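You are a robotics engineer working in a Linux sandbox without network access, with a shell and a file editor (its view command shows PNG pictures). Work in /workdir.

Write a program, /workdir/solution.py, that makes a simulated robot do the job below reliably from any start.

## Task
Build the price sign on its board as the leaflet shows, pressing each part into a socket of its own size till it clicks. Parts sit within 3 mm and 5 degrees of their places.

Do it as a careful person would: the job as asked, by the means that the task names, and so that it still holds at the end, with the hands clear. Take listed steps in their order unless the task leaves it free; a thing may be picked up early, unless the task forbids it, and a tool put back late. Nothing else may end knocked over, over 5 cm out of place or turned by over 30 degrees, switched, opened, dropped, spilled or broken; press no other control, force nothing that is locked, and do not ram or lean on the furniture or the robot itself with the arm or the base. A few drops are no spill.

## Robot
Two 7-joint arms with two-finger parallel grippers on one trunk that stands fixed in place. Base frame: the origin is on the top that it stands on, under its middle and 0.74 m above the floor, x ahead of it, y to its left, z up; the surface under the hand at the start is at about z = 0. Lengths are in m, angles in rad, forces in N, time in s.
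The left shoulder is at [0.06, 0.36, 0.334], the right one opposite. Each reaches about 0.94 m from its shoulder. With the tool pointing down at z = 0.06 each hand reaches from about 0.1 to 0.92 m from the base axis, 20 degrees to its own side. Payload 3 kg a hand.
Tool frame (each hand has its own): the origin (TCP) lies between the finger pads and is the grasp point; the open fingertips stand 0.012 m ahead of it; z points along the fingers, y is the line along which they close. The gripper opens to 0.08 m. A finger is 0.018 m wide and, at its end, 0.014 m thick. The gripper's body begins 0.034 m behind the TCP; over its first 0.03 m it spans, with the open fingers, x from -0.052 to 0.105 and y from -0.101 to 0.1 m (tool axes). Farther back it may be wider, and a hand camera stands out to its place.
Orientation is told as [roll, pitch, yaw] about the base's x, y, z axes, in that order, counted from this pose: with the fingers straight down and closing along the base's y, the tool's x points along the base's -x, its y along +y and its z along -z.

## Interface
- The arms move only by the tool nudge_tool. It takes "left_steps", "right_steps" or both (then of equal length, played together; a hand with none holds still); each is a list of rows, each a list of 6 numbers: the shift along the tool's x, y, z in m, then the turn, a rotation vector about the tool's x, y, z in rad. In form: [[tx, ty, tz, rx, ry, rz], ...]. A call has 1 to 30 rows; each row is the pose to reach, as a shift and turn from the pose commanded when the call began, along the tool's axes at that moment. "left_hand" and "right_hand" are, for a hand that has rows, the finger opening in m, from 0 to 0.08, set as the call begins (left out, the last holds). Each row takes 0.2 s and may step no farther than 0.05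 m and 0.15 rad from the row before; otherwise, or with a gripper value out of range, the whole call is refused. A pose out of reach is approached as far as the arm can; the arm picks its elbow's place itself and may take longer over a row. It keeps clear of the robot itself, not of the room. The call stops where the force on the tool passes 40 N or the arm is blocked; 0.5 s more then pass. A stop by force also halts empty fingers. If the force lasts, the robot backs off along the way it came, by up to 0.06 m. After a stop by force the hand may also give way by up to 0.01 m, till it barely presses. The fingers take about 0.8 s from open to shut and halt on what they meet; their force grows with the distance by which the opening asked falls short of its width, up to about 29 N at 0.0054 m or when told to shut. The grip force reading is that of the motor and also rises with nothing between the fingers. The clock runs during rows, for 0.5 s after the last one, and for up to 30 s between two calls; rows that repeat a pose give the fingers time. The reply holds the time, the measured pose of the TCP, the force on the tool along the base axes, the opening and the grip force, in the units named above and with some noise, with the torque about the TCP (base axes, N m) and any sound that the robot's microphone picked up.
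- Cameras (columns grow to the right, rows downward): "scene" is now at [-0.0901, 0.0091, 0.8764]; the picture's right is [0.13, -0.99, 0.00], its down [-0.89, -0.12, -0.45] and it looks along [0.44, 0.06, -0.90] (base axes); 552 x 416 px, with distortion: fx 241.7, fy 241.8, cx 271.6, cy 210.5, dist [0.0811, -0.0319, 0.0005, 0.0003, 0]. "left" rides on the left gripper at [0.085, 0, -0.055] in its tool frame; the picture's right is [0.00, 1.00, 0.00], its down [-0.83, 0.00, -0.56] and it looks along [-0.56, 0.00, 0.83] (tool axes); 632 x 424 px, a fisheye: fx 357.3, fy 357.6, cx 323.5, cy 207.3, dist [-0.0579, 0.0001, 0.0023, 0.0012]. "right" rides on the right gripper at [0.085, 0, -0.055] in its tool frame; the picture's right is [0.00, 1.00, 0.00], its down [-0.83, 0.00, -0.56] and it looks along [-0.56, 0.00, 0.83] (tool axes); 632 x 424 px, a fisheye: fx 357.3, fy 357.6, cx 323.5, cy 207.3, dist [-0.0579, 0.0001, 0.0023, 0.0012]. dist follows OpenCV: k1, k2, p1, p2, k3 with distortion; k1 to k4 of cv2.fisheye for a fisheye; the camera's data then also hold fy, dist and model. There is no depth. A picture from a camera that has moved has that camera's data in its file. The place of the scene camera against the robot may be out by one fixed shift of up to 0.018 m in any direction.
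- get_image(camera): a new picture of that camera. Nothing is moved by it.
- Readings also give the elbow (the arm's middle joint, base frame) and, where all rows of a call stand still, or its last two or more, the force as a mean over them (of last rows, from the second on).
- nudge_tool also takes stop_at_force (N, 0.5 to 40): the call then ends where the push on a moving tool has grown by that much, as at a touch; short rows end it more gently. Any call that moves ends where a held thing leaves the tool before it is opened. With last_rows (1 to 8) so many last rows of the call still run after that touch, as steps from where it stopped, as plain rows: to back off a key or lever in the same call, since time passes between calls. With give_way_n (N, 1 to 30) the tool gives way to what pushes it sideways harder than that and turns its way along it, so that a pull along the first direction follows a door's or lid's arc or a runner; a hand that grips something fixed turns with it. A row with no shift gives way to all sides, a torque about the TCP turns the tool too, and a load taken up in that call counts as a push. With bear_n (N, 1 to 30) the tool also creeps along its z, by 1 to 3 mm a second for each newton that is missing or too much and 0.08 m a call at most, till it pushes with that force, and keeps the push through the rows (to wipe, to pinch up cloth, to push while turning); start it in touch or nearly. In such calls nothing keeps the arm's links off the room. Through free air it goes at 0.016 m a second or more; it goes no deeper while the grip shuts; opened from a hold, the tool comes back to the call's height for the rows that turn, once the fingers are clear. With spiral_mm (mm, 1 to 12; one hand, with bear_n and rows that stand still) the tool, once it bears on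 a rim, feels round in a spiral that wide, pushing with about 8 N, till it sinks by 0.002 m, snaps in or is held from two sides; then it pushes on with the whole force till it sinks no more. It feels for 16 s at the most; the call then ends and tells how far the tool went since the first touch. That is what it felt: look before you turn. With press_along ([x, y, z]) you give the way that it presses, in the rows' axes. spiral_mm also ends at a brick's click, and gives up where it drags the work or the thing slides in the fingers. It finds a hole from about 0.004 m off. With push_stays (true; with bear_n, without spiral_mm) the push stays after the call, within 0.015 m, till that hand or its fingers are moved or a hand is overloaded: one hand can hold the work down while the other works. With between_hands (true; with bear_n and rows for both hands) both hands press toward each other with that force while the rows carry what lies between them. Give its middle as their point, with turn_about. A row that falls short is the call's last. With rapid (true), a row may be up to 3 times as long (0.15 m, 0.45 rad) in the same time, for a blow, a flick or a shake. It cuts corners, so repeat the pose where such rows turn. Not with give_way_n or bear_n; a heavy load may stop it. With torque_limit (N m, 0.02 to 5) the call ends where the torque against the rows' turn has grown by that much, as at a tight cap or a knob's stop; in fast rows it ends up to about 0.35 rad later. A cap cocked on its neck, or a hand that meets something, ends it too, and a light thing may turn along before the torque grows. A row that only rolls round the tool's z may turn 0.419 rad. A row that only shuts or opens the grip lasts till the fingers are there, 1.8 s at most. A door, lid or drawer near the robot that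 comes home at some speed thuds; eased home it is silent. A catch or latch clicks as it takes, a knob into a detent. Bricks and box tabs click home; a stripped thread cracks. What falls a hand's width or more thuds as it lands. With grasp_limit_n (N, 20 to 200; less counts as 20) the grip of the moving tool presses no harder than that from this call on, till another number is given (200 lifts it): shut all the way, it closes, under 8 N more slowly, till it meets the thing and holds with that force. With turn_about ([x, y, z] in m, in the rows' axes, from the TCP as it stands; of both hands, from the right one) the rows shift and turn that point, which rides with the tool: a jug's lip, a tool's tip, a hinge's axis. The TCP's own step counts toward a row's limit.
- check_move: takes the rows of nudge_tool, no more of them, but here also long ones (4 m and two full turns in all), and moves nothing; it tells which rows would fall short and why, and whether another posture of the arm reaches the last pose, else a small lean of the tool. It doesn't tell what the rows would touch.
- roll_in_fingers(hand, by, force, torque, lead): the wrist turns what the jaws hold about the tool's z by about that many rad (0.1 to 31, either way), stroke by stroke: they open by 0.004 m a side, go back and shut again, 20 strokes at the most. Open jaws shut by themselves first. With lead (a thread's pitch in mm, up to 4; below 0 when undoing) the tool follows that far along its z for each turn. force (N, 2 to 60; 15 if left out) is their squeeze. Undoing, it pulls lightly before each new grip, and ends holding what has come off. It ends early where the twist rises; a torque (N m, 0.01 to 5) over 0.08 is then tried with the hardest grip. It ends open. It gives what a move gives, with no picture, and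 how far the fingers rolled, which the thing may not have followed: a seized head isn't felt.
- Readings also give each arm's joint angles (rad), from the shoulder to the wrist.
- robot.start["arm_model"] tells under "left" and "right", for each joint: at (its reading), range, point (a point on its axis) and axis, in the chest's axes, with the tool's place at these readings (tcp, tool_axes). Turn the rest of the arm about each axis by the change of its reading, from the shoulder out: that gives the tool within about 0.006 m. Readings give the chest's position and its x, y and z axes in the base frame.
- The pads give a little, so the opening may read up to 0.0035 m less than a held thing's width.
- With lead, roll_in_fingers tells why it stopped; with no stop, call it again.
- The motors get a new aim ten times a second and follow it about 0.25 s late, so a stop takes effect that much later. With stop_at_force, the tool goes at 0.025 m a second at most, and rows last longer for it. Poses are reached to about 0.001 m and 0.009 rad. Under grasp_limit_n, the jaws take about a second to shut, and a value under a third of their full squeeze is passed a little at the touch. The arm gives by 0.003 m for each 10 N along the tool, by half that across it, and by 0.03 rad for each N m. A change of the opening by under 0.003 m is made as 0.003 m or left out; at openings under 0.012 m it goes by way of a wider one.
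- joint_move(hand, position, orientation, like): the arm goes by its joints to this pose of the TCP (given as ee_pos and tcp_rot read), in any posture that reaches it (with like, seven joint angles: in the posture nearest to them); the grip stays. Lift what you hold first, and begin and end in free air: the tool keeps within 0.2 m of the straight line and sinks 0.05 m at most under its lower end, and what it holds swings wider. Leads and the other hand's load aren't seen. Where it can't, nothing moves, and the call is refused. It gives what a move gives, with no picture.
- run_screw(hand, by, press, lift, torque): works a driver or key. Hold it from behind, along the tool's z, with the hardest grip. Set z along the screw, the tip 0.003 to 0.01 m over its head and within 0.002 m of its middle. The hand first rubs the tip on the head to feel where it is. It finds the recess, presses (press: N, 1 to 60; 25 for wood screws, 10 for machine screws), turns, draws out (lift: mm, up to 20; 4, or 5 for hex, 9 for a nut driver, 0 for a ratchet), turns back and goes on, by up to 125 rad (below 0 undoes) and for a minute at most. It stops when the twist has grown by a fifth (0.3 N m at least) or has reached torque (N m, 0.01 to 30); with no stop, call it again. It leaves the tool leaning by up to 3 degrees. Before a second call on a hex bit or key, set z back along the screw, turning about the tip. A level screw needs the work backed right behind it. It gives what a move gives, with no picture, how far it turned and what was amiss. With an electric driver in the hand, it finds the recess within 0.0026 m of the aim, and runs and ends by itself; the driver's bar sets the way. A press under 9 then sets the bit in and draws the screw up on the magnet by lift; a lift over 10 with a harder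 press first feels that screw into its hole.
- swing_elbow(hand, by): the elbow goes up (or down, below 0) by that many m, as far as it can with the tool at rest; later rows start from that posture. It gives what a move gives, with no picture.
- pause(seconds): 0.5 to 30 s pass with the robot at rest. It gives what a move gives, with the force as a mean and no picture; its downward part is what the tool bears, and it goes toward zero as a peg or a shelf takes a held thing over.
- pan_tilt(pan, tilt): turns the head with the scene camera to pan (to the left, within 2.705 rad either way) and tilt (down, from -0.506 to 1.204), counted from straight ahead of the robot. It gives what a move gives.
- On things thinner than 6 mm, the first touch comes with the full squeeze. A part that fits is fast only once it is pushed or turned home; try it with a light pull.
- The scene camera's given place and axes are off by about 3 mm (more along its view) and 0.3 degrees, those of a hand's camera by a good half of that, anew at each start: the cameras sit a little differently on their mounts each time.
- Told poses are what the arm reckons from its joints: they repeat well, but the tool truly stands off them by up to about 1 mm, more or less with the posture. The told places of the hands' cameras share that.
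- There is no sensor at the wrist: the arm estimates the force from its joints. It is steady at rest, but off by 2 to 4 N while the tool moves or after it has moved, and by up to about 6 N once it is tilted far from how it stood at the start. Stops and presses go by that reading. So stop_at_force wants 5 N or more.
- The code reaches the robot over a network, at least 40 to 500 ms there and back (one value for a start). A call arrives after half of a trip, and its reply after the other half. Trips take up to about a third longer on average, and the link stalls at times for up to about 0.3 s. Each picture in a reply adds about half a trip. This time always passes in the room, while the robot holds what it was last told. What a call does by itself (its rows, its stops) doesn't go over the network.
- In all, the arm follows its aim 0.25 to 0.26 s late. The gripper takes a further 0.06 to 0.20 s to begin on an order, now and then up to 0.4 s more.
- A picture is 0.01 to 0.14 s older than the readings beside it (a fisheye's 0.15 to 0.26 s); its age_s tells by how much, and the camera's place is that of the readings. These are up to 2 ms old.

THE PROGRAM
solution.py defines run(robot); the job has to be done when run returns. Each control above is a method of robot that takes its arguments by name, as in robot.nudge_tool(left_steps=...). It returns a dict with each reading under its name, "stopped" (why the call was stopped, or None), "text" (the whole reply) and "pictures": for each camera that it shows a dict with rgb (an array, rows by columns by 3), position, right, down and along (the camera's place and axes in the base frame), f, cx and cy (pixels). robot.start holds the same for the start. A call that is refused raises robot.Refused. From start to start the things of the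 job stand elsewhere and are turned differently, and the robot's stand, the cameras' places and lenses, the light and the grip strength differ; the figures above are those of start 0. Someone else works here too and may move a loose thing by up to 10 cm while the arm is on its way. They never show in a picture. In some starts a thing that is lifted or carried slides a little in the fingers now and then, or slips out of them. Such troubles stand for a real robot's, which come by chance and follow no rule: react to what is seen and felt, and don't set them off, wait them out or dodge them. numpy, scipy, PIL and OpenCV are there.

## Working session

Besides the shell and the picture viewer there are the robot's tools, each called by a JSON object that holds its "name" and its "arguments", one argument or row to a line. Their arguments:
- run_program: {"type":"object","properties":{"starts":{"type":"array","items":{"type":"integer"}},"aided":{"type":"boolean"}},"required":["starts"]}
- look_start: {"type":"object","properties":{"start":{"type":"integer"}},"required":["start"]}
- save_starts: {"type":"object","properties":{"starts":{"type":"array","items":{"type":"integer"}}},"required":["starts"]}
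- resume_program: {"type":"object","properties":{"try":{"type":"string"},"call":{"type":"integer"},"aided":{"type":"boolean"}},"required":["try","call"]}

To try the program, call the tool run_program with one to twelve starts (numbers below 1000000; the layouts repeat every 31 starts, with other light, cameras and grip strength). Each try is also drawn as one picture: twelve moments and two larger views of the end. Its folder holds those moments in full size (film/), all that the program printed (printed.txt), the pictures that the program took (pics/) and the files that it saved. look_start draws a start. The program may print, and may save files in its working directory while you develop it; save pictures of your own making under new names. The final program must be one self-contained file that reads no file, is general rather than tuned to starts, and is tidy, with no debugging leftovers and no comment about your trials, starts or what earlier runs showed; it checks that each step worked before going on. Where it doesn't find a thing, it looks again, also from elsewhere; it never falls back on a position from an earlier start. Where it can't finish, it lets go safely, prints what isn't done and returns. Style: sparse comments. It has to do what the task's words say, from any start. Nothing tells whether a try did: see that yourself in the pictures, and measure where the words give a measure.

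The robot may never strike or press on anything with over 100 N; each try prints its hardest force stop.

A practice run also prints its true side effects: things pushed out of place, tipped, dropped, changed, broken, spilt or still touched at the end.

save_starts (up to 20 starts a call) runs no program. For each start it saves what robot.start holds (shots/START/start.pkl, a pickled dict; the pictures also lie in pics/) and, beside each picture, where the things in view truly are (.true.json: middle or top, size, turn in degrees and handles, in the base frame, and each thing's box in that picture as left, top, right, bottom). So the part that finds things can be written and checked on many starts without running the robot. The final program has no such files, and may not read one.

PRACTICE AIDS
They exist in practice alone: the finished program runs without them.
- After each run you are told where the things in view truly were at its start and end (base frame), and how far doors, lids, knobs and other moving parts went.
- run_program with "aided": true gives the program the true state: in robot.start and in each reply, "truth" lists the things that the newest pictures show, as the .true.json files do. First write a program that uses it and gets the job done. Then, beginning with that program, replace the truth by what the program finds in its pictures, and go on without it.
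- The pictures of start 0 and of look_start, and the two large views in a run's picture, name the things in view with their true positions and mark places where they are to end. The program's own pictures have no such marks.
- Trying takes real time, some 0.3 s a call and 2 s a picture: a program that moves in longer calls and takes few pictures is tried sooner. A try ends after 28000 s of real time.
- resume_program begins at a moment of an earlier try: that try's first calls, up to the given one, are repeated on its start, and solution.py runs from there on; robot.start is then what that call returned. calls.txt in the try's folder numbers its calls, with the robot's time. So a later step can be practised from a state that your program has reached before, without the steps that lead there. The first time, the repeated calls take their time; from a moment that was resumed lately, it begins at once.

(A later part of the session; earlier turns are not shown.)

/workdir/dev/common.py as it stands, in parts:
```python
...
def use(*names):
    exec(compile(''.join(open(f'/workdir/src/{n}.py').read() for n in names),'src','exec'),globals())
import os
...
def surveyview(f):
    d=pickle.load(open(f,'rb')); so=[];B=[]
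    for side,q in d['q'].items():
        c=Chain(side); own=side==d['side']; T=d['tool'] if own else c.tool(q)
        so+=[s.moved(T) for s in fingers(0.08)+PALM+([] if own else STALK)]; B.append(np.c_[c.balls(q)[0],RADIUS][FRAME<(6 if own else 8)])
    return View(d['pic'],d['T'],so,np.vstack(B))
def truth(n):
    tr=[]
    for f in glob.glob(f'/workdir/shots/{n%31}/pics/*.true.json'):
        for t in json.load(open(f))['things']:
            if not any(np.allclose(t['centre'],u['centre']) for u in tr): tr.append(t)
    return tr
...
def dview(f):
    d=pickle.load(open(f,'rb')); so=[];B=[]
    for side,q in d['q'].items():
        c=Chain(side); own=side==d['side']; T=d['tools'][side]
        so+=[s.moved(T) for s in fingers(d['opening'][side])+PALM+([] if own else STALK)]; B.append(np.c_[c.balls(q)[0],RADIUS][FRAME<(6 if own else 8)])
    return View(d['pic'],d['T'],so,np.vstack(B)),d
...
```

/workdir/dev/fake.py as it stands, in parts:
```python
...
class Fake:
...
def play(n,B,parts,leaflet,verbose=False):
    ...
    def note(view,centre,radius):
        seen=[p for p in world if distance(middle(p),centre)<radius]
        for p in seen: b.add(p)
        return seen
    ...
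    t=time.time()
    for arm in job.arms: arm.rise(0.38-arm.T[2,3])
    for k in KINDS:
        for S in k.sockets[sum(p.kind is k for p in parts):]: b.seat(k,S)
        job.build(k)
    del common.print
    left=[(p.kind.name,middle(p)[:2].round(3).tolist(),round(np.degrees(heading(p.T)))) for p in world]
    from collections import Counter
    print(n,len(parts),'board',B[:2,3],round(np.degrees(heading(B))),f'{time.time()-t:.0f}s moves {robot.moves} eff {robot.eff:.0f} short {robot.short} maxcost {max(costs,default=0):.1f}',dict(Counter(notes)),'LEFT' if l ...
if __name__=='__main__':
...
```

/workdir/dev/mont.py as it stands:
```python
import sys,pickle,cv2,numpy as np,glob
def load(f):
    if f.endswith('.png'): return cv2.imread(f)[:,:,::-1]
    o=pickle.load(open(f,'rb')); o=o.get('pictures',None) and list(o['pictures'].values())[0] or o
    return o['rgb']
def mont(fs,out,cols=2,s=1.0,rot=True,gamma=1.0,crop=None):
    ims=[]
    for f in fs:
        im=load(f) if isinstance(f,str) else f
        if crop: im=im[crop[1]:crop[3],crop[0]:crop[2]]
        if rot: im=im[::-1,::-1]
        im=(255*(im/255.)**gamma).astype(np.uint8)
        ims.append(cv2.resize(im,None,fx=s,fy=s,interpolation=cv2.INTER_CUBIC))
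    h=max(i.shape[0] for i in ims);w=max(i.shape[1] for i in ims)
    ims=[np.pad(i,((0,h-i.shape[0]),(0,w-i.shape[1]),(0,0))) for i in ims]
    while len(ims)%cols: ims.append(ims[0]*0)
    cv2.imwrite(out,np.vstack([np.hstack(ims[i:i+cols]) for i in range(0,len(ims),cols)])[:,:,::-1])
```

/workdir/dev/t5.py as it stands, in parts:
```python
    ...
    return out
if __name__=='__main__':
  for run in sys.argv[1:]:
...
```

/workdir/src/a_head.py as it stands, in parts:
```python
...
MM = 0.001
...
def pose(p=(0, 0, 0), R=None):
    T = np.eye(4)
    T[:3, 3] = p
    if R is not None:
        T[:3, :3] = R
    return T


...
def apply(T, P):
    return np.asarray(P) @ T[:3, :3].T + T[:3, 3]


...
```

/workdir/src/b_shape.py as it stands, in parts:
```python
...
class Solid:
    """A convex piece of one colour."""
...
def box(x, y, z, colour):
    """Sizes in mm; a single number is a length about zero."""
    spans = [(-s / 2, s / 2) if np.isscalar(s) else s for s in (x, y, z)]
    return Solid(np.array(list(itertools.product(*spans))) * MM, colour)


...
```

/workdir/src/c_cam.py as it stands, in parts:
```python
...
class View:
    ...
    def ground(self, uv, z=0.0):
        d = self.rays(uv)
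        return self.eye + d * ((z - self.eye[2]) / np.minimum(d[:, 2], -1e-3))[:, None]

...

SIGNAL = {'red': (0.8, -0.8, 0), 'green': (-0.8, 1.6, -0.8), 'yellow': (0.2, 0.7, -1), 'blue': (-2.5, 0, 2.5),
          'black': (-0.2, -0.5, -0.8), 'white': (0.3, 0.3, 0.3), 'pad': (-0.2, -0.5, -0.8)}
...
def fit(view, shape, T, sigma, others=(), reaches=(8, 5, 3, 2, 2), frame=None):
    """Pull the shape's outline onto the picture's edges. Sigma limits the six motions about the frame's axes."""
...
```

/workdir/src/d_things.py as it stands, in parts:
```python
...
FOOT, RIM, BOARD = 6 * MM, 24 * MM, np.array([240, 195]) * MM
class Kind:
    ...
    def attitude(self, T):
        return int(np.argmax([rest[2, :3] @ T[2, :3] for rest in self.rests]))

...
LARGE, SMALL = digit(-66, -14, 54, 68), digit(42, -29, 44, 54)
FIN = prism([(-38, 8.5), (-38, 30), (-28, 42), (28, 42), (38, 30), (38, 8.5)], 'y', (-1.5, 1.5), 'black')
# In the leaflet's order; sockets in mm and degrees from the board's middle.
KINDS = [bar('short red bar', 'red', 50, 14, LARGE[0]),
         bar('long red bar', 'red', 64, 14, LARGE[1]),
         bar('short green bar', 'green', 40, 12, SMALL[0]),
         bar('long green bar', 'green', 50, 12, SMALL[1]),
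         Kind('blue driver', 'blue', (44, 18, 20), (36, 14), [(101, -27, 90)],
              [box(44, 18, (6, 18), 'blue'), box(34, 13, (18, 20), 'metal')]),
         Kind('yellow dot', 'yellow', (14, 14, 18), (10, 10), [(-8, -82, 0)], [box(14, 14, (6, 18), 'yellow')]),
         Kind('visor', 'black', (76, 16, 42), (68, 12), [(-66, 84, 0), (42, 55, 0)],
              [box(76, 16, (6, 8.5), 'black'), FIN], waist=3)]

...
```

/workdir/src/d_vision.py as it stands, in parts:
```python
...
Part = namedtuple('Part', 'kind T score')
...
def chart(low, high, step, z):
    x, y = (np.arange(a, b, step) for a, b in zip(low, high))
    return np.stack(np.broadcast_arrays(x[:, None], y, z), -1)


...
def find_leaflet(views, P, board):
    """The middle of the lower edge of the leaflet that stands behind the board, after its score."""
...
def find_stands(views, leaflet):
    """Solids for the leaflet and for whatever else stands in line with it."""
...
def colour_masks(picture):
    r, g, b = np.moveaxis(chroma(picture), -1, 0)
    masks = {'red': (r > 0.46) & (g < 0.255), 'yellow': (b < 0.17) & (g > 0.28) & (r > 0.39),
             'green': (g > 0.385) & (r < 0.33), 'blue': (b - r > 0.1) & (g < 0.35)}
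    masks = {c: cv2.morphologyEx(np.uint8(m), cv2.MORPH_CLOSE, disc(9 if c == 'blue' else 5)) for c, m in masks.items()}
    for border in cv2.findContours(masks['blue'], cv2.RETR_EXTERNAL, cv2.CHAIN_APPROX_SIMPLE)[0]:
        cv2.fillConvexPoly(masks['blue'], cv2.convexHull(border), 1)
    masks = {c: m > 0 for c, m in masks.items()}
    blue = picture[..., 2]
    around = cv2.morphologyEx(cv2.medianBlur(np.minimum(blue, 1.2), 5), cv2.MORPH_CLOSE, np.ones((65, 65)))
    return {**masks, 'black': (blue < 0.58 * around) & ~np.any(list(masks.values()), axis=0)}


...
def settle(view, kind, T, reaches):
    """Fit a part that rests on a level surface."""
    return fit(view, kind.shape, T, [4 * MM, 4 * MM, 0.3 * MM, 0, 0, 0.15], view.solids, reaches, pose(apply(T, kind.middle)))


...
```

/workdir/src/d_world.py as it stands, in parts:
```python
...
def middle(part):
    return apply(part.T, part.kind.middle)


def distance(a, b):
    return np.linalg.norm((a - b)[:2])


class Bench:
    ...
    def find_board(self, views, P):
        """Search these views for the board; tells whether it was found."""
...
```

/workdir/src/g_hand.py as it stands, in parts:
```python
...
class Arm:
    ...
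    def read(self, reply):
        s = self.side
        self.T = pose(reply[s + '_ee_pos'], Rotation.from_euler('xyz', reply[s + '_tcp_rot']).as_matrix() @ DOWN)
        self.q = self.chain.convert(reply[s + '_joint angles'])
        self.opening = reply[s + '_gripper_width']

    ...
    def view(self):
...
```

{"name": "run_program", "arguments": {
  "starts": [18,19,20,21,23,24,26,27,29,30],
  "aided": true
}}

```text
start 18: the program ran to its end; ended at 32 s after 18 calls; force stops 0; side effects: none; picture: runs/020_start18/film.png
truly, at the start (base frame, m): sign board middle [0.325, 0.1, 0.012], turned -90.0 degrees; short red bar middle [0.309, 0.26, 0.007], turned -177.0 degrees; short red bar middle [0.441, 0.265, 0.007], turned 135.0 degrees; short red bar middle [0.32, 0.5, 0.007], turned -157.0 degrees; long red bar middle [0.157, 0.033, 0.007], turned -150.0 degrees; long red bar middle [0.325, 0.34, 0.007], turned 105.0 degrees; long red bar middle [0.218, 0.264, 0.007], turned -77.0 degrees; long red bar middle [0.246, 0.518, 0.007], turned -9.0 degrees; short green bar middle [0.478, 0.072, 0.006], turned -23.0 degrees; short green bar middle [0.122, -0.211, 0.006], turned -71.0 degrees; short green bar middle [0.257, -0.224, 0.006], turned -3.0 degrees; long green bar middle [0.226, -0.133, 0.006], turned 91.0 degrees; long green bar middle [0.124, -0.092, 0.006], turned -70.0 degrees; long green bar middle [0.342, -0.211, 0.006], turned 129.0 degrees; long green bar middle [0.5, -0.201, 0.006], turned 29.0 degrees; yellow dot middle [0.495, 0.204, 0.007], turned 20.0 degrees
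truly, at the end (base frame, m): sign board middle [0.325, 0.1, 0.012], turned -90.0 degrees; short red bar middle [0.309, 0.26, 0.007], turned -177.0 degrees; short red bar middle [0.441, 0.265, 0.007], turned 135.0 degrees; short red bar middle [0.32, 0.5, 0.007], turned -157.0 degrees; long red bar middle [0.157, 0.033, 0.007], turned -150.0 degrees; long red bar middle [0.325, 0.34, 0.007], turned 105.0 degrees; long red bar middle [0.218, 0.264, 0.007], turned -77.0 degrees; long red bar middle [0.246, 0.518, 0.007], turned -9.0 degrees; short green bar middle [0.478, 0.072, 0.006], turned -23.0 degrees; short green bar middle [0.122, -0.211, 0.006], turned -71.0 degrees; short green bar middle [0.257, -0.224, 0.006], turned -3.0 degrees; long green bar middle [0.226, -0.133, 0.006], turned 91.0 degrees; long green bar middle [0.124, -0.092, 0.006], turned -70.0 degrees; long green bar middle [0.342, -0.211, 0.006], turned 129.0 degrees; long green bar middle [0.5, -0.201, 0.006], turned 29.0 degrees; blue driver middle [0.556, -0.143, 0.01], turned -38.0 degrees
Not done: 3 x short red bar, 4 x long red bar, 3 x short green bar, 4 x long green bar, 1 x blue driver, 1 x yellow dot, 2 x visor

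start 19: the program ran to its end; ended at 26 s after 18 calls; force stops 0; side effects: none; picture: runs/020_start19/film.png
truly, at the start (base frame, m): sign board middle [0.252, 0.087, 0.012], turned -96.0 degrees; short red bar middle [0.406, 0.094, 0.007], turned 125.0 degrees; short red bar middle [0.457, 0.292, 0.007], turned 61.0 degrees; short red bar middle [0.552, 0.363, 0.007], turned -168.0 degrees; long red bar middle [0.253, 0.266, 0.007], turned -78.0 degrees; long red bar middle [0.403, 0.244, 0.007], turned -18.0 degrees; long red bar middle [0.287, 0.34, 0.007], turned -48.0 degrees; long red bar middle [0.245, 0.426, 0.007], turned -8.0 degrees; short green bar middle [0.173, -0.177, 0.006], turned -69.0 degrees; short green bar middle [0.524, -0.247, 0.006], turned -156.0 degrees; short green bar middle [0.259, -0.153, 0.006], turned -74.0 degrees; long green bar middle [0.453, -0.102, 0.006], turned 45.0 degrees; long green bar middle [0.337, -0.198, 0.006], turned -113.0 degrees; long green bar middle [0.473, -0.183, 0.006], turned 27.0 degrees; long green bar middle [0.459, -0.331, 0.006], turned -53.0 degrees; yellow dot middle [0.424, 0.409, 0.007], turned 25.0 degrees
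truly, at the end (base frame, m): sign board middle [0.252, 0.087, 0.012], turned -96.0 degrees; short red bar middle [0.406, 0.094, 0.007], turned 125.0 degrees; short red bar middle [0.457, 0.292, 0.007], turned 61.0 degrees; long red bar middle [0.253, 0.266, 0.007], turned -78.0 degrees; long red bar middle [0.403, 0.244, 0.007], turned -18.0 degrees; long red bar middle [0.287, 0.34, 0.007], turned -48.0 degrees; long red bar middle [0.245, 0.426, 0.007], turned -8.0 degrees; short green bar middle [0.173, -0.177, 0.006], turned -69.0 degrees; short green bar middle [0.524, -0.247, 0.006], turned -156.0 degrees; short green bar middle [0.259, -0.153, 0.006], turned -74.0 degrees; long green bar middle [0.453, -0.102, 0.006], turned 45.0 degrees; long green bar middle [0.337, -0.198, 0.006], turned -113.0 degrees; long green bar middle [0.473, -0.183, 0.006], turned 27.0 degrees; long green bar middle [0.459, -0.331, 0.006], turned -53.0 degrees; yellow dot middle [0.424, 0.409, 0.007], turned 25.0 degrees; blue driver middle [0.366, -0.126, 0.01], turned 61.0 degrees
Not done: 3 x short red bar, 4 x long red bar, 3 x short green bar, 4 x long green bar, 1 x blue driver, 1 x yellow dot, 2 x visor

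start 20: the program ran to its end; ended at 26 s after 19 calls; force stops 0; side effects: none; picture: runs/020_start20/film.png
truly, at the start (base frame, m): sign board middle [0.274, 0.004, 0.012], turned -157.0 degrees; short red bar middle [0.387, 0.423, 0.007], turned -163.0 degrees; short red bar middle [0.263, 0.277, 0.007], turned 69.0 degrees; short red bar middle [0.46, -0.002, 0.007], turned 59.0 degrees; long red bar middle [0.354, 0.206, 0.007], turned 73.0 degrees; long red bar middle [0.456, 0.385, 0.007], turned 168.0 degrees; long red bar middle [0.35, 0.275, 0.007], turned -95.0 degrees; long red bar middle [0.479, 0.178, 0.007], turned -11.0 degrees; short green bar middle [0.218, -0.2, 0.006], turned -177.0 degrees; short green bar middle [0.495, -0.256, 0.006], turned 119.0 degrees; short green bar middle [0.256, -0.31, 0.006], turned -60.0 degrees; long green bar middle [0.348, -0.312, 0.006], turned 108.0 degrees; long green bar middle [0.489, -0.344, 0.006], turned 22.0 degrees; long green bar middle [0.204, -0.276, 0.006], turned -5.0 degrees; long green bar middle [0.301, -0.167, 0.006], turned 86.0 degrees; blue driver middle [0.105, -0.185, 0.01], turned -130.0 degrees
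truly, at the end (base frame, m): sign board middle [0.274, 0.004, 0.012], turned -157.0 degrees; short red bar middle [0.387, 0.423, 0.007], turned -163.0 degrees; short red bar middle [0.263, 0.277, 0.007], turned 69.0 degrees; short red bar middle [0.46, -0.002, 0.007], turned 59.0 degrees; long red bar middle [0.354, 0.206, 0.007], turned 73.0 degrees; long red bar middle [0.456, 0.385, 0.007], turned 168.0 degrees; long red bar middle [0.35, 0.275, 0.007], turned -95.0 degrees; long red bar middle [0.479, 0.178, 0.007], turned -11.0 degrees; short green bar middle [0.218, -0.2, 0.006], turned -177.0 degrees; short green bar middle [0.495, -0.256, 0.006], turned 119.0 degrees; short green bar middle [0.256, -0.31, 0.006], turned -60.0 degrees; long green bar middle [0.348, -0.312, 0.006], turned 108.0 degrees; long green bar middle [0.489, -0.344, 0.006], turned 22.0 degrees; long green bar middle [0.204, -0.276, 0.006], turned -5.0 degrees; long green bar middle [0.301, -0.167, 0.006], turned 86.0 degrees; yellow dot middle [0.261, 0.373, 0.007], turned -142.0 degrees
Not done: 3 x short red bar, 4 x long red bar, 3 x short green bar, 4 x long green bar, 1 x blue driver, 1 x yellow dot, 2 x visor

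start 21: the program ran to its end; ended at 27 s after 19 calls; force stops 0; side effects: none; picture: runs/020_start21/film.png
truly, at the start (base frame, m): sign board middle [0.395, 0.046, 0.012], turned -88.0 degrees; short red bar middle [0.174, 0.269, 0.007], turned 91.0 degrees; short red bar middle [0.241, 0.122, 0.007], turned -85.0 degrees; short red bar middle [0.558, 0.277, 0.007], turned -9.0 degrees; long red bar middle [0.255, 0.236, 0.007], turned -121.0 degrees; long red bar middle [0.246, 0.386, 0.007], turned 62.0 degrees; long red bar middle [0.403, 0.392, 0.007], turned 35.0 degrees; long red bar middle [0.237, 0.02, 0.007], turned 151.0 degrees; short green bar middle [0.235, -0.07, 0.006], turned 9.0 degrees; short green bar middle [0.29, -0.302, 0.006], turned 71.0 degrees; short green bar middle [0.387, -0.404, 0.006], turned 158.0 degrees; long green bar middle [0.364, -0.161, 0.006], turned 147.0 degrees; long green bar middle [0.517, -0.229, 0.006], turned 4.0 degrees; long green bar middle [0.489, -0.292, 0.006], turned 97.0 degrees; long green bar middle [0.149, -0.211, 0.006], turned 143.0 degrees; yellow dot middle [0.241, 0.311, 0.007], turned -25.0 degrees
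truly, at the end (base frame, m): sign board middle [0.395, 0.046, 0.012], turned -88.0 degrees; short red bar middle [0.174, 0.269, 0.007], turned 91.0 degrees; short red bar middle [0.241, 0.122, 0.007], turned -85.0 degrees; short red bar middle [0.558, 0.277, 0.007], turned -9.0 degrees; long red bar middle [0.255, 0.236, 0.007], turned -121.0 degrees; long red bar middle [0.246, 0.386, 0.007], turned 62.0 degrees; long red bar middle [0.403, 0.392, 0.007], turned 35.0 degrees; long red bar middle [0.237, 0.02, 0.007], turned 151.0 degrees; short green bar middle [0.235, -0.07, 0.006], turned 9.0 degrees; short green bar middle [0.29, -0.302, 0.006], turned 71.0 degrees; short green bar middle [0.387, -0.404, 0.006], turned 158.0 degrees; long green bar middle [0.364, -0.161, 0.006], turned 147.0 degrees; long green bar middle [0.517, -0.229, 0.006], turned 4.0 degrees; long green bar middle [0.489, -0.292, 0.006], turned 97.0 degrees; long green bar middle [0.149, -0.211, 0.006], turned 143.0 degrees; yellow dot middle [0.241, 0.311, 0.007], turned -25.0 degrees
Not done: 3 x short red bar, 4 x long red bar, 3 x short green bar, 4 x long green bar, 1 x blue driver, 1 x yellow dot, 2 x visor

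start 23: the program ran to its end; ended at 25 s after 19 calls; force stops 0; side effects: none; picture: runs/020_start23/film.png
truly, at the start (base frame, m): sign board middle [0.325, 0.0, 0.012], turned -90.0 degrees; short red bar middle [0.476, 0.147, 0.007], turned -81.0 degrees; short red bar middle [0.323, 0.298, 0.007], turned -66.0 degrees; short red bar middle [0.185, 0.114, 0.007], turned 151.0 degrees; long red bar middle [0.386, 0.163, 0.007], turned -75.0 degrees; long red bar middle [0.473, 0.028, 0.007], turned -159.0 degrees; long red bar middle [0.201, 0.297, 0.007], turned 141.0 degrees; long red bar middle [0.41, 0.409, 0.007], turned -3.0 degrees; short green bar middle [0.388, -0.206, 0.006], turned 162.0 degrees; short green bar middle [0.154, -0.14, 0.006], turned -115.0 degrees; short green bar middle [0.488, -0.039, 0.006], turned 31.0 degrees; long green bar middle [0.269, -0.396, 0.006], turned -172.0 degrees; long green bar middle [0.169, -0.012, 0.006], turned -173.0 degrees; long green bar middle [0.434, -0.379, 0.006], turned -104.0 degrees; long green bar middle [0.188, -0.197, 0.006], turned -112.0 degrees; yellow dot middle [0.375, 0.286, 0.007], turned 20.0 degrees
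truly, at the end (base frame, m): sign board middle [0.325, 0.0, 0.012], turned -90.0 degrees; short red bar middle [0.476, 0.147, 0.007], turned -81.0 degrees; short red bar middle [0.323, 0.298, 0.007], turned -66.0 degrees; short red bar middle [0.185, 0.114, 0.007], turned 151.0 degrees; long red bar middle [0.386, 0.163, 0.007], turned -75.0 degrees; long red bar middle [0.473, 0.028, 0.007], turned -159.0 degrees; long red bar middle [0.201, 0.297, 0.007], turned 141.0 degrees; long red bar middle [0.41, 0.409, 0.007], turned -3.0 degrees; short green bar middle [0.388, -0.206, 0.006], turned 162.0 degrees; short green bar middle [0.154, -0.14, 0.006], turned -115.0 degrees; short green bar middle [0.488, -0.039, 0.006], turned 31.0 degrees; long green bar middle [0.269, -0.396, 0.006], turned -172.0 degrees; long green bar middle [0.169, -0.012, 0.006], turned -173.0 degrees; long green bar middle [0.434, -0.379, 0.006], turned -104.0 degrees; long green bar middle [0.188, -0.197, 0.006], turned -112.0 degrees; yellow dot middle [0.375, 0.286, 0.007], turned 20.0 degrees
Not done: 3 x short red bar, 4 x long red bar, 3 x short green bar, 4 x long green bar, 1 x blue driver, 1 x yellow dot, 2 x visor

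start 24: the program ran to its end; ended at 33 s after 19 calls; force stops 0; side effects: none; picture: runs/020_start24/film.png
truly, at the start (base frame, m): sign board middle [0.285, -0.074, 0.012], turned 2.0 degrees; short red bar middle [0.478, 0.049, 0.007], turned -166.0 degrees; short red bar middle [0.3, 0.084, 0.007], turned 119.0 degrees; short red bar middle [0.43, 0.186, 0.007], turned 57.0 degrees; long red bar middle [0.395, 0.346, 0.007], turned 112.0 degrees; long red bar middle [0.291, 0.142, 0.007], turned -105.0 degrees; long red bar middle [0.229, 0.269, 0.007], turned -95.0 degrees; long red bar middle [0.541, 0.153, 0.007], turned -46.0 degrees; short green bar middle [0.457, -0.106, 0.006], turned 3.0 degrees; short green bar middle [0.447, -0.158, 0.006], turned 101.0 degrees; short green bar middle [0.346, -0.265, 0.006], turned 142.0 degrees; long green bar middle [0.285, -0.525, 0.006], turned 2.0 degrees; long green bar middle [0.541, -0.403, 0.006], turned -73.0 degrees; long green bar middle [0.279, -0.26, 0.006], turned 111.0 degrees; long green bar middle [0.373, -0.459, 0.006], turned -28.0 degrees; yellow dot middle [0.134, 0.187, 0.007], turned 165.0 degrees
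truly, at the end (base frame, m): sign board middle [0.285, -0.074, 0.012], turned 2.0 degrees; short red bar middle [0.478, 0.049, 0.007], turned -166.0 degrees; short red bar middle [0.3, 0.084, 0.007], turned 119.0 degrees; short red bar middle [0.43, 0.186, 0.007], turned 57.0 degrees; long red bar middle [0.395, 0.346, 0.007], turned 112.0 degrees; long red bar middle [0.291, 0.142, 0.007], turned -105.0 degrees; long red bar middle [0.229, 0.269, 0.007], turned -95.0 degrees; long red bar middle [0.541, 0.153, 0.007], turned -46.0 degrees; short green bar middle [0.457, -0.106, 0.006], turned 3.0 degrees; short green bar middle [0.447, -0.158, 0.006], turned 101.0 degrees; short green bar middle [0.346, -0.265, 0.006], turned 142.0 degrees; long green bar middle [0.285, -0.525, 0.006], turned 2.0 degrees; long green bar middle [0.541, -0.403, 0.006], turned -73.0 degrees; long green bar middle [0.279, -0.26, 0.006], turned 111.0 degrees; long green bar middle [0.373, -0.459, 0.006], turned -28.0 degrees; yellow dot middle [0.134, 0.187, 0.007], turned 165.0 degrees
Not done: 3 x short red bar, 4 x long red bar, 3 x short green bar, 4 x long green bar, 1 x blue driver, 1 x yellow dot, 2 x visor

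start 26: the program ran to its end; ended at 30 s after 19 calls; force stops 0; side effects: none; picture: runs/020_start26/film.png
truly, at the start (base frame, m): sign board middle [0.216, 0.003, 0.012], turned 17.0 degrees; short red bar middle [0.197, 0.221, 0.007], turned 139.0 degrees; short red bar middle [0.35, 0.312, 0.007], turned 98.0 degrees; short red bar middle [0.038, 0.191, 0.007], turned -53.0 degrees; long red bar middle [0.376, 0.399, 0.007], turned -84.0 degrees; long red bar middle [0.237, 0.407, 0.007], turned -69.0 degrees; long red bar middle [0.415, 0.291, 0.007], turned -99.0 degrees; long red bar middle [0.27, 0.278, 0.007], turned -140.0 degrees; short green bar middle [0.074, -0.162, 0.006], turned 36.0 degrees; short green bar middle [0.219, -0.411, 0.006], turned 102.0 degrees; short green bar middle [0.424, 0.031, 0.006], turned -81.0 degrees; long green bar middle [0.415, -0.309, 0.006], turned -1.0 degrees; long green bar middle [0.422, -0.035, 0.006], turned -109.0 degrees; long green bar middle [0.188, -0.191, 0.006], turned 18.0 degrees; long green bar middle [0.273, -0.349, 0.006], turned -62.0 degrees; yellow dot middle [0.274, 0.495, 0.007], turned 2.0 degrees
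truly, at the end (base frame, m): sign board middle [0.216, 0.003, 0.012], turned 17.0 degrees; short red bar middle [0.197, 0.221, 0.007], turned 139.0 degrees; short red bar middle [0.35, 0.312, 0.007], turned 98.0 degrees; short red bar middle [0.038, 0.191, 0.007], turned -53.0 degrees; long red bar middle [0.376, 0.399, 0.007], turned -84.0 degrees; long red bar middle [0.237, 0.407, 0.007], turned -69.0 degrees; long red bar middle [0.415, 0.291, 0.007], turned -99.0 degrees; long red bar middle [0.27, 0.278, 0.007], turned -140.0 degrees; short green bar middle [0.074, -0.162, 0.006], turned 36.0 degrees; short green bar middle [0.219, -0.411, 0.006], turned 102.0 degrees; short green bar middle [0.424, 0.031, 0.006], turned -81.0 degrees; long green bar middle [0.415, -0.309, 0.006], turned -1.0 degrees; long green bar middle [0.422, -0.035, 0.006], turned -109.0 degrees; long green bar middle [0.188, -0.191, 0.006], turned 18.0 degrees; long green bar middle [0.273, -0.349, 0.006], turned -62.0 degrees; yellow dot middle [0.274, 0.495, 0.007], turned 2.0 degrees
Not done: 3 x short red bar, 4 x long red bar, 3 x short green bar, 4 x long green bar, 1 x blue driver, 1 x yellow dot, 2 x visor

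start 27: the program ran to its end; ended at 27 s after 19 calls; force stops 0; side effects: none; picture: runs/020_start27/film.png
truly, at the start (base frame, m): sign board middle [0.294, 0.075, 0.012], turned -90.0 degrees; short red bar middle [0.198, 0.282, 0.007], turned 64.0 degrees; short red bar middle [0.416, 0.26, 0.007], turned 14.0 degrees; short red bar middle [0.277, 0.367, 0.007], turned -18.0 degrees; long red bar middle [0.375, 0.437, 0.007], turned -112.0 degrees; long red bar middle [0.483, 0.175, 0.007], turned -98.0 degrees; long red bar middle [0.49, 0.277, 0.007], turned 123.0 degrees; long red bar middle [0.323, 0.25, 0.007], turned -85.0 degrees; short green bar middle [0.188, -0.272, 0.006], turned 115.0 degrees; short green bar middle [0.268, -0.267, 0.006], turned 64.0 degrees; short green bar middle [0.201, -0.085, 0.006], turned 86.0 degrees; long green bar middle [0.175, -0.197, 0.006], turned 61.0 degrees; long green bar middle [0.438, 0.108, 0.006], turned 25.0 degrees; long green bar middle [0.455, -0.092, 0.006], turned -155.0 degrees; long green bar middle [0.311, -0.117, 0.006], turned -17.0 degrees; yellow dot middle [0.508, 0.218, 0.007], turned 18.0 degrees
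truly, at the end (base frame, m): sign board middle [0.294, 0.075, 0.012], turned -90.0 degrees; short red bar middle [0.198, 0.282, 0.007], turned 64.0 degrees; short red bar middle [0.416, 0.26, 0.007], turned 14.0 degrees; short red bar middle [0.277, 0.367, 0.007], turned -18.0 degrees; long red bar middle [0.375, 0.437, 0.007], turned -112.0 degrees; long red bar middle [0.483, 0.175, 0.007], turned -98.0 degrees; long red bar middle [0.49, 0.277, 0.007], turned 123.0 degrees; long red bar middle [0.323, 0.25, 0.007], turned -85.0 degrees; short green bar middle [0.188, -0.272, 0.006], turned 115.0 degrees; short green bar middle [0.268, -0.267, 0.006], turned 64.0 degrees; short green bar middle [0.201, -0.085, 0.006], turned 86.0 degrees; long green bar middle [0.175, -0.197, 0.006], turned 61.0 degrees; long green bar middle [0.438, 0.108, 0.006], turned 25.0 degrees; long green bar middle [0.455, -0.092, 0.006], turned -155.0 degrees; long green bar middle [0.311, -0.117, 0.006], turned -17.0 degrees; blue driver middle [0.328, -0.334, 0.01], turned -153.0 degrees
Not done: 3 x short red bar, 4 x long red bar, 3 x short green bar, 4 x long green bar, 1 x blue driver, 1 x yellow dot, 2 x visor

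start 29: the program ran to its end; ended at 30 s after 19 calls; force stops 0; side effects: none; picture: runs/020_start29/film.png
truly, at the start (base frame, m): sign board middle [0.325, 0.0, 0.012], turned -90.0 degrees; short red bar middle [0.364, 0.296, 0.007], turned -99.0 degrees; short red bar middle [0.367, 0.191, 0.007], turned 82.0 degrees; short red bar middle [0.276, 0.177, 0.007], turned -138.0 degrees; long red bar middle [0.493, 0.185, 0.007], turned -23.0 degrees; long red bar middle [0.488, 0.073, 0.007], turned 34.0 degrees; long red bar middle [0.371, 0.408, 0.007], turned 54.0 degrees; long red bar middle [0.182, 0.295, 0.007], turned -19.0 degrees; short green bar middle [0.164, -0.015, 0.006], turned 41.0 degrees; short green bar middle [0.128, -0.077, 0.006], turned 94.0 degrees; short green bar middle [0.214, -0.169, 0.006], turned -22.0 degrees; long green bar middle [0.355, -0.341, 0.006], turned 126.0 degrees; long green bar middle [0.125, -0.223, 0.006], turned 40.0 degrees; long green bar middle [0.466, -0.144, 0.006], turned 22.0 degrees; long green bar middle [0.487, -0.225, 0.006], turned 176.0 degrees; yellow dot middle [0.249, 0.425, 0.007], turned 10.0 degrees
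truly, at the end (base frame, m): sign board middle [0.325, 0.0, 0.012], turned -90.0 degrees; short red bar middle [0.364, 0.296, 0.007], turned -99.0 degrees; short red bar middle [0.367, 0.191, 0.007], turned 82.0 degrees; short red bar middle [0.276, 0.177, 0.007], turned -138.0 degrees; long red bar middle [0.493, 0.185, 0.007], turned -23.0 degrees; long red bar middle [0.488, 0.073, 0.007], turned 34.0 degrees; long red bar middle [0.371, 0.408, 0.007], turned 54.0 degrees; long red bar middle [0.182, 0.295, 0.007], turned -19.0 degrees; short green bar middle [0.164, -0.015, 0.006], turned 41.0 degrees; short green bar middle [0.128, -0.077, 0.006], turned 94.0 degrees; short green bar middle [0.214, -0.169, 0.006], turned -22.0 degrees; long green bar middle [0.355, -0.341, 0.006], turned 126.0 degrees; long green bar middle [0.125, -0.223, 0.006], turned 40.0 degrees; long green bar middle [0.466, -0.144, 0.006], turned 22.0 degrees; long green bar middle [0.487, -0.225, 0.006], turned 176.0 degrees; yellow dot middle [0.249, 0.425, 0.007], turned 10.0 degrees
Not done: 3 x short red bar, 4 x long red bar, 3 x short green bar, 4 x long green bar, 1 x blue driver, 1 x yellow dot, 2 x visor

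start 30: the program ran to its end; ended at 26 s after 19 calls; force stops 0; side effects: none; picture: runs/020_start30/film.png
truly, at the start (base frame, m): sign board middle [0.325, 0.1, 0.012], turned -90.0 degrees; short red bar middle [0.337, 0.395, 0.007], turned -23.0 degrees; short red bar middle [0.175, 0.246, 0.007], turned 118.0 degrees; short red bar middle [0.46, 0.089, 0.007], turned -68.0 degrees; long red bar middle [0.155, 0.172, 0.007], turned 59.0 degrees; long red bar middle [0.322, 0.284, 0.007], turned -113.0 degrees; long red bar middle [0.273, 0.499, 0.007], turned -119.0 degrees; long red bar middle [0.43, 0.327, 0.007], turned 50.0 degrees; short green bar middle [0.174, 0.104, 0.006], turned -103.0 degrees; short green bar middle [0.296, -0.235, 0.006], turned 91.0 degrees; short green bar middle [0.202, -0.258, 0.006], turned -81.0 degrees; long green bar middle [0.409, -0.119, 0.006], turned -25.0 degrees; long green bar middle [0.266, -0.141, 0.006], turned 65.0 degrees; long green bar middle [0.396, -0.264, 0.006], turned 164.0 degrees; long green bar middle [0.462, -0.237, 0.006], turned -30.0 degrees; yellow dot middle [0.398, 0.258, 0.007], turned -82.0 degrees
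truly, at the end (base frame, m): sign board middle [0.325, 0.1, 0.012], turned -90.0 degrees; short red bar middle [0.337, 0.395, 0.007], turned -23.0 degrees; short red bar middle [0.175, 0.246, 0.007], turned 118.0 degrees; short red bar middle [0.46, 0.089, 0.007], turned -68.0 degrees; long red bar middle [0.155, 0.172, 0.007], turned 59.0 degrees; long red bar middle [0.322, 0.284, 0.007], turned -113.0 degrees; long red bar middle [0.273, 0.499, 0.007], turned -119.0 degrees; long red bar middle [0.43, 0.327, 0.007], turned 50.0 degrees; short green bar middle [0.174, 0.104, 0.006], turned -103.0 degrees; short green bar middle [0.296, -0.235, 0.006], turned 91.0 degrees; short green bar middle [0.202, -0.258, 0.006], turned -81.0 degrees; long green bar middle [0.409, -0.119, 0.006], turned -25.0 degrees; long green bar middle [0.266, -0.141, 0.006], turned 65.0 degrees; long green bar middle [0.396, -0.264, 0.006], turned 164.0 degrees; long green bar middle [0.462, -0.237, 0.006], turned -30.0 degrees; yellow dot middle [0.398, 0.258, 0.007], turned -82.0 degrees
Not done: 3 x short red bar, 4 x long red bar, 3 x short green bar, 4 x long green bar, 1 x blue driver, 1 x yellow dot, 2 x visor
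```

```bash
cd /workdir; grep -h 'survey' runs/019_start*/log.txt runs/020_start*/log.txt | sed 's/.*leaflet//' ; grep -c REFUSED runs/019_start*/log.txt runs/020_start*/log.txt | grep -v ':0'; ls runs/014_start3 | head -30; cat dev/t2.py
```

```text
 [540.   -16.92   0.     0.     0.   -24.  ] [3, 4, 3, 4, 1, 1, 3]
 [536.     1.57   0.     0.     0.     0.  ] [3, 4, 3, 4, 1, 1, 2]
 [538.   223.31   0.     0.     0.    12.  ] [3, 4, 3, 4, 1, 1, 2]
 [544.   375.11   0.     0.     0.     0.  ] [3, 4, 3, 4, 1, 1, 2]
 [536.    28.79   0.     0.     0.   -36.  ] [3, 4, 3, 4, 1, 1, 2]
 [538.    86.83   0.     0.     0.   -24.  ] [3, 4, 3, 4, 1, 1, 2]
 [544.   152.59   0.     0.     0.   -12.  ] [3, 4, 3, 4, 1, 1, 2]
 [538.    78.13   0.     0.     0.    24.  ] [3, 4, 3, 4, 1, 1, 5]
 [536.    -0.01   0.     0.     0.     0.  ] [3, 4, 3, 4, 1, 1, 2]
 [ 538.   -114.54    0.      0.      0.     24.  ] [3, 4, 3, 4, 1, 1, 2]
 [528.   -11.03   0.     0.     0.    36.  ] [3, 4, 3, 4, 1, 1, 2]
 [538.   80.1   0.    0.    0.    0. ] [3, 4, 3, 4, 1, 1, 2]
 [530.   109.89   0.     0.     0.    12.  ] [3, 4, 3, 4, 1, 1, 2]
 [544.   106.09   0.     0.     0.     0.  ] [3, 4, 3, 4, 1, 1, 2]
 [526.    7.7   0.    0.    0.   12. ] [3, 4, 3, 4, 0, 1, 2]
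 [518.   40.3   0.    0.    0.  -36. ] [3, 4, 3, 4, 1, 1, 2]
 [534.    -1.55   0.     0.     0.     0.  ] [3, 4, 3, 4, 0, 1, 2]
 [ 520.   -105.62    0.      0.      0.      0.  ] [3, 4, 3, 4, 1, 1, 2]
 [474.    50.23   0.     0.     0.   -24.  ] [3, 4, 3, 4, 1, 1, 3]
 [540.    76.11   0.     0.     0.    12.  ] [3, 4, 3, 4, 1, 1, 2]
 [536.     0.56   0.     0.     0.     0.  ] [3, 4, 3, 4, 1, 1, 2]
 [514.   147.39   0.     0.     0.   -36.  ] [3, 4, 3, 4, 0, 1, 2]
calls.txt
film
film.png
log.txt
pics
printed.txt
solution.py
v000.pkl
v001.pkl
v002.pkl
v003.pkl
v004.pkl
v005.pkl
v006.pkl
v007.pkl
from common import *
for n in [int(a) for a in sys.argv[1:]]:
    V=[surveyview(f) for f in sorted(glob.glob(f'runs/014_start{n}/v*.pkl'))]; tr=truth(n); b=[t for t in tr if 'board' in t['name']][0]
    B=pose([*b['centre'][:2],RIM])@spin('z',np.radians(b['yaw'])); out=[]; t=time.time()
    for i,v in enumerate(V):
        c=v.ground([v.size/2])[0]
        bl=Blobs(v,c,0.25,MAST+[LEAFLET.moved(pose([0.53,{3:0,12:0.6,13:0.03,17:0,22:0.235,25:0.077}[n],0])),box(250,205,(-24,2),'x').moved(B)]); t1=time.time()
        for colour,pts,whole in bl:
            p=bl.identify(colour,pts); m=pts.mean(0)
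            u=min(tr,key=lambda u:np.linalg.norm(np.array(u['centre'][:2])-m[:2])); d=np.linalg.norm(np.array(u['centre'][:2])-m[:2])
            if m[0]>0.53 and d>0.02 and (p is None or p.score<0.3): continue
            out.append((u['name']+str(u['centre']) if d<0.02 else '?'+str(np.round(m[:2],2)),i,colour,len(pts),whole,None if p is None else (p.kind.name,round(float(p.score),2),np.round((apply(p.T,p.kind.middle)-u['centre'])*1e3,1).tolist() if d<0.02 else '',round(float(p.T[2,2]),1),round(np.degrees(heading(p.T))))))
    print(n,time.time()-t)
    G={}
    for o in out: G.setdefault(o[0],[]).append(o)
    for k,g in sorted(G.items()):
        if k[0]!='?' and all(o[5] and k.startswith(o[5][0]) for o in g if o[4] and o[2]!='black') and max(o[5][1] for o in g if o[5])>0.6: continue
        print('  ',k,*[(o[1],o[2],o[3],int(o[4]),o[5] and (o[5][0],o[5][1],o[5][3],o[5][4])) for o in g])
```

```bash
cd /workdir; cat > dev/sub.py <<'E'
def sub(f,a,b):
    f='/workdir/src/'+f+'.py'; s=open(f).read(); assert s.count(a)==1,(f,s.count(a),a); open(f,'w').write(s.replace(a,b))
E
cd dev; python3 - <<'E'
from sub import sub
sub('d_things',"""Kind('blue driver', 'blue', (44, 18, 20), (36, 14), [(101, -27, 90)],
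              [box(44, 18, (6, 18), 'blue'), box(34, 13, (18, 20), 'metal')]),""","""Kind('blue driver', 'blue', (44, 18, 22), (36, 14), [(101, -27, 90)],
              [box(44, 18, (6, 20), 'blue'), box(32, 12.5, (20, 22), 'metal')]),""")
sub('d_things',"'y', (-1.5, 1.5), 'black')","'y', (-2, 2), 'black')")
sub('d_things',"waist=3)","waist=4)")
sub('c_cam',"'blue': (-2.5, 0, 2.5)","'blue': (-1, -2.5, 3.5)")
sub('d_vision',"'blue': (b - r > 0.1) & (g < 0.35)}","'blue': (b - r > 0.04) & (b - g > 0.035)}")
sub('d_vision','''    return fit(view, kind.shape, T, [4 * MM, 4 * MM, 0.3 * MM, 0, 0, 0.15], view.solids, reaches, pose(apply(T, kind.middle)))''',
'''    return fit(view, kind.shape, T, [4 * MM, 4 * MM, 0, 0, 0, 0.15], view.solids, reaches, pose(apply(T, kind.middle)))''')
E
cd ..; cat > dev/replay.py <<'E'
from common import *
def views_of(n):
    for r in ('019','020','017'):
        fs=sorted(glob.glob(f'/workdir/runs/{r}_start{n}/v00[012]*_look.pkl'))[:8]
        if fs: return [dview(f)[0] for f in fs]
    return [surveyview(f) for f in sorted(glob.glob(f'/workdir/runs/014_start{n}/v*.pkl'))]
def stage(n):
    f=f'/workdir/dev/cache/stage{n}.pkl'; V=views_of(n); b=Bench()
    if os.path.exists(f): b.board,b.leaflet=pickle.load(open(f,'rb'))
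    else:
        gaze=np.mean([v.ground([v.size/2])[0][1] for v in V]); area=[-0.06,gaze-0.62],[0.76,gaze+0.62]
        assert b.find_board(V,chart(*area,3*MM,RIM)); s,b.leaflet=find_leaflet(V,chart(*area,2*MM,0.0),b.board); pickle.dump((b.board,b.leaflet),open(f,'wb'))
    b.stands=find_stands(V,b.leaflet); return V,b
def load_bench(n):
    d=pickle.load(open(f'/workdir/dev/cache/bench{n}.pkl','rb')); b=Bench(); b.board,b.leaflet=d['board'],d['leaflet']
    b.stands=[Solid(V,'white') for V in d['stands']]; b.strays=[Solid(V,'white') for V in d['strays']]; b.loose=[Part(KINDS[k],T,s) for k,T,s in d['loose']]; return b
if __name__=='__main__':
  os.makedirs('/workdir/dev/cache',exist_ok=True)
  for n in map(int,sys.argv[1:]):
    V,b=stage(n); t=time.time()
    for v in V: b.note(v,v.ground([v.size/2])[0],0.27)
    pickle.dump(dict(board=b.board,leaflet=b.leaflet,stands=[s.V for s in b.stands],strays=[s.V for s in b.strays],loose=[(KINDS.index(p.kind),p.T,p.score) for p in b.loose]),open(f'/workdir/dev/cache/bench{n}.pkl','wb'))
    bad=[t['name']+str(t['centre'][:2]) for t in truth(n) if t['name'] in [k.name for k in KINDS] and not any(p.kind.name==t['name'] and distance(middle(p),np.array(t['centre']))<0.005 and p.kind.attitude(p.T)==(1 if 'driver' in t['name'] else 0) for p in b.loose)]
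    sp=lambda p:f'{p.kind.name[:6]}/{p.kind.attitude(p.T)}({middle(p)[0]*1e3:.0f},{middle(p)[1]*1e3:.0f}){p.score:.2f}'
    print(n,f'{time.time()-t:.0f}s',''.join(str(sum(p.kind is k for p in b.loose)) for k in KINDS),'strays',len(b.strays),*[sp(p) for p in b.loose if p.score<0.6 or p.kind.name in('visor','blue driver')],'BAD' if bad else '',*bad,flush=True)
E
export OMP_NUM_THREADS=1; (python3 dev/replay.py $(seq 0 2 30) > /tmp/a.txt 2>&1 &  python3 dev/replay.py $(seq 1 2 29) > /tmp/b.txt 2>&1; wait); sort -n /tmp/a.txt /tmp/b.txt
```

```text
0 14s 3434112 strays 7 visor/0(367,283)0.95 blue d/1(200,-123)0.80 visor/0(415,-336)0.95 
1 10s 3434112 strays 6 visor/0(373,-311)0.92 visor/0(489,37)0.81 blue d/1(455,-421)0.78 
2 9s 3434114 strays 10 visor/1(240,696)0.57 visor/1(490,696)0.50 visor/0(154,505)0.90 blue d/1(461,19)0.72 visor/0(334,-202)0.91 BAD long green bar[0.188, -0.217]
3 9s 3434112 strays 3 visor/0(134,29)0.94 visor/0(458,-190)0.91 blue d/1(215,-331)0.74 
4 12s 3434112 strays 4 yellow/0(265,337)0.53 visor/0(349,337)0.89 blue d/1(360,-168)0.73 visor/0(256,-301)0.95 BAD long red bar[0.366, 0.215]
5 14s 3434112 strays 4 visor/0(421,409)0.83 yellow/0(340,226)0.59 visor/0(480,-149)0.88 blue d/1(539,-320)0.72 
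6 14s 3434112 strays 3 yellow/0(178,291)0.55 visor/0(289,235)0.91 visor/0(77,-178)0.87 blue d/1(385,-257)0.67 BAD long red bar[0.451, 0.2]
7 14s 3434112 strays 6 visor/0(374,63)0.94 visor/0(481,-259)0.91 blue d/1(444,-401)0.69 
8 14s 3434112 strays 6 blue d/1(476,24)0.75 visor/0(430,261)0.86 visor/0(167,-16)0.93 
9 15s 3434112 strays 4 visor/0(418,268)0.90 blue d/1(123,-161)0.61 visor/0(266,-156)0.92 
10 12s 3434112 strays 6 visor/0(416,372)0.94 blue d/1(170,-164)0.68 visor/0(71,-84)0.81 
11 8s 3434112 strays 5 visor/0(459,626)0.93 blue d/1(311,233)0.67 yellow/0(230,569)0.54 visor/0(156,21)0.94 
12 14s 3434112 strays 9 visor/0(570,943)0.92 visor/0(289,341)0.94 blue d/1(288,267)0.68 
13 7s 3434112 strays 5 visor/0(433,180)0.84 blue d/1(470,-279)0.87 visor/0(547,-243)0.90 
14 8s 3434112 strays 6 visor/0(214,406)0.84 visor/0(257,-238)0.94 yellow/0(451,-22)0.52 blue d/1(400,-180)0.72 BAD short red bar[0.108, 0.222] short red bar[0.214, 0.177] long red bar[0.378, 0.322]
15 9s 3434112 strays 3 visor/0(204,485)0.91 visor/0(477,231)0.89 blue d/1(250,-219)0.72 
16 9s 3434112 strays 6 yellow/0(430,424)0.56 visor/0(479,181)0.92 visor/0(260,328)0.89 blue d/1(133,-117)0.76 BAD long red bar[0.47, 0.321] long green bar[0.225, -0.043]
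17 10s 3434113 strays 7 visor/1(243,596)0.45 blue d/1(440,-161)0.69 visor/0(470,98)0.82 visor/0(489,-62)0.91 BAD long red bar[0.46, 0.318]
18 8s 3434112 strays 3 visor/0(429,417)0.85 blue d/1(554,-145)0.69 visor/0(416,-78)0.91 
19 8s 3434112 strays 4 visor/0(462,490)0.89 yellow/0(423,408)0.60 visor/0(466,-16)0.95 blue d/1(366,-126)0.70 BAD short green bar[0.173, -0.177] short green bar[0.524, -0.247] long green bar[0.473, -0.183]
20 10s 3434112 strays 5 visor/0(447,270)0.90 blue d/1(102,-186)0.71 visor/0(395,-200)0.92 
21 10s 3434112 strays 6 visor/0(387,230)0.89 visor/0(455,-171)0.91 blue d/1(272,-230)0.62 BAD short red bar[0.174, 0.269] short green bar[0.387, -0.404] long green bar[0.517, -0.229]
22 9s 3434112 strays 4 blue d/1(503,187)0.73 visor/0(325,511)0.92 visor/0(185,202)0.88 
23 10s 3434112 strays 5 visor/0(476,225)0.94 blue d/1(128,5)0.67 visor/0(481,-176)0.84 BAD long red bar[0.41, 0.409] yellow dot[0.375, 0.286]
24 14s 3434112 strays 3 visor/0(343,220)0.89 yellow/0(133,189)0.57 visor/0(449,-282)0.93 blue d/1(287,-411)0.60 
25 13s 3434112 strays 8 visor/0(389,435)0.91 blue d/1(374,-144)0.71 visor/0(460,-70)0.94 
26 10s 3434113 strays 7 visor/1(225,645)0.36 visor/0(384,207)0.93 blue d/1(262,-197)0.57 visor/0(340,-203)0.90 
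27 13s 3434112 strays 5 visor/0(416,357)0.89 visor/0(448,-216)0.82 blue d/1(327,-337)0.77 BAD long green bar[0.438, 0.108]
28 10s 3434112 strays 5 visor/0(311,482)0.86 yellow/0(454,465)0.52 visor/0(483,166)0.82 blue d/1(179,-42)0.64 BAD short green bar[0.274, -0.054]
29 12s 3434112 strays 6 yellow/0(248,424)0.56 visor/0(167,142)0.87 visor/0(387,-200)0.92 blue d/1(434,-285)0.73 BAD long red bar[0.488, 0.073] long green bar[0.487, -0.225]
30 11s 3434112 strays 4 visor/0(205,367)0.92 visor/0(318,-73)0.90 blue d/1(468,-340)0.73 BAD long red bar[0.322, 0.284]
```

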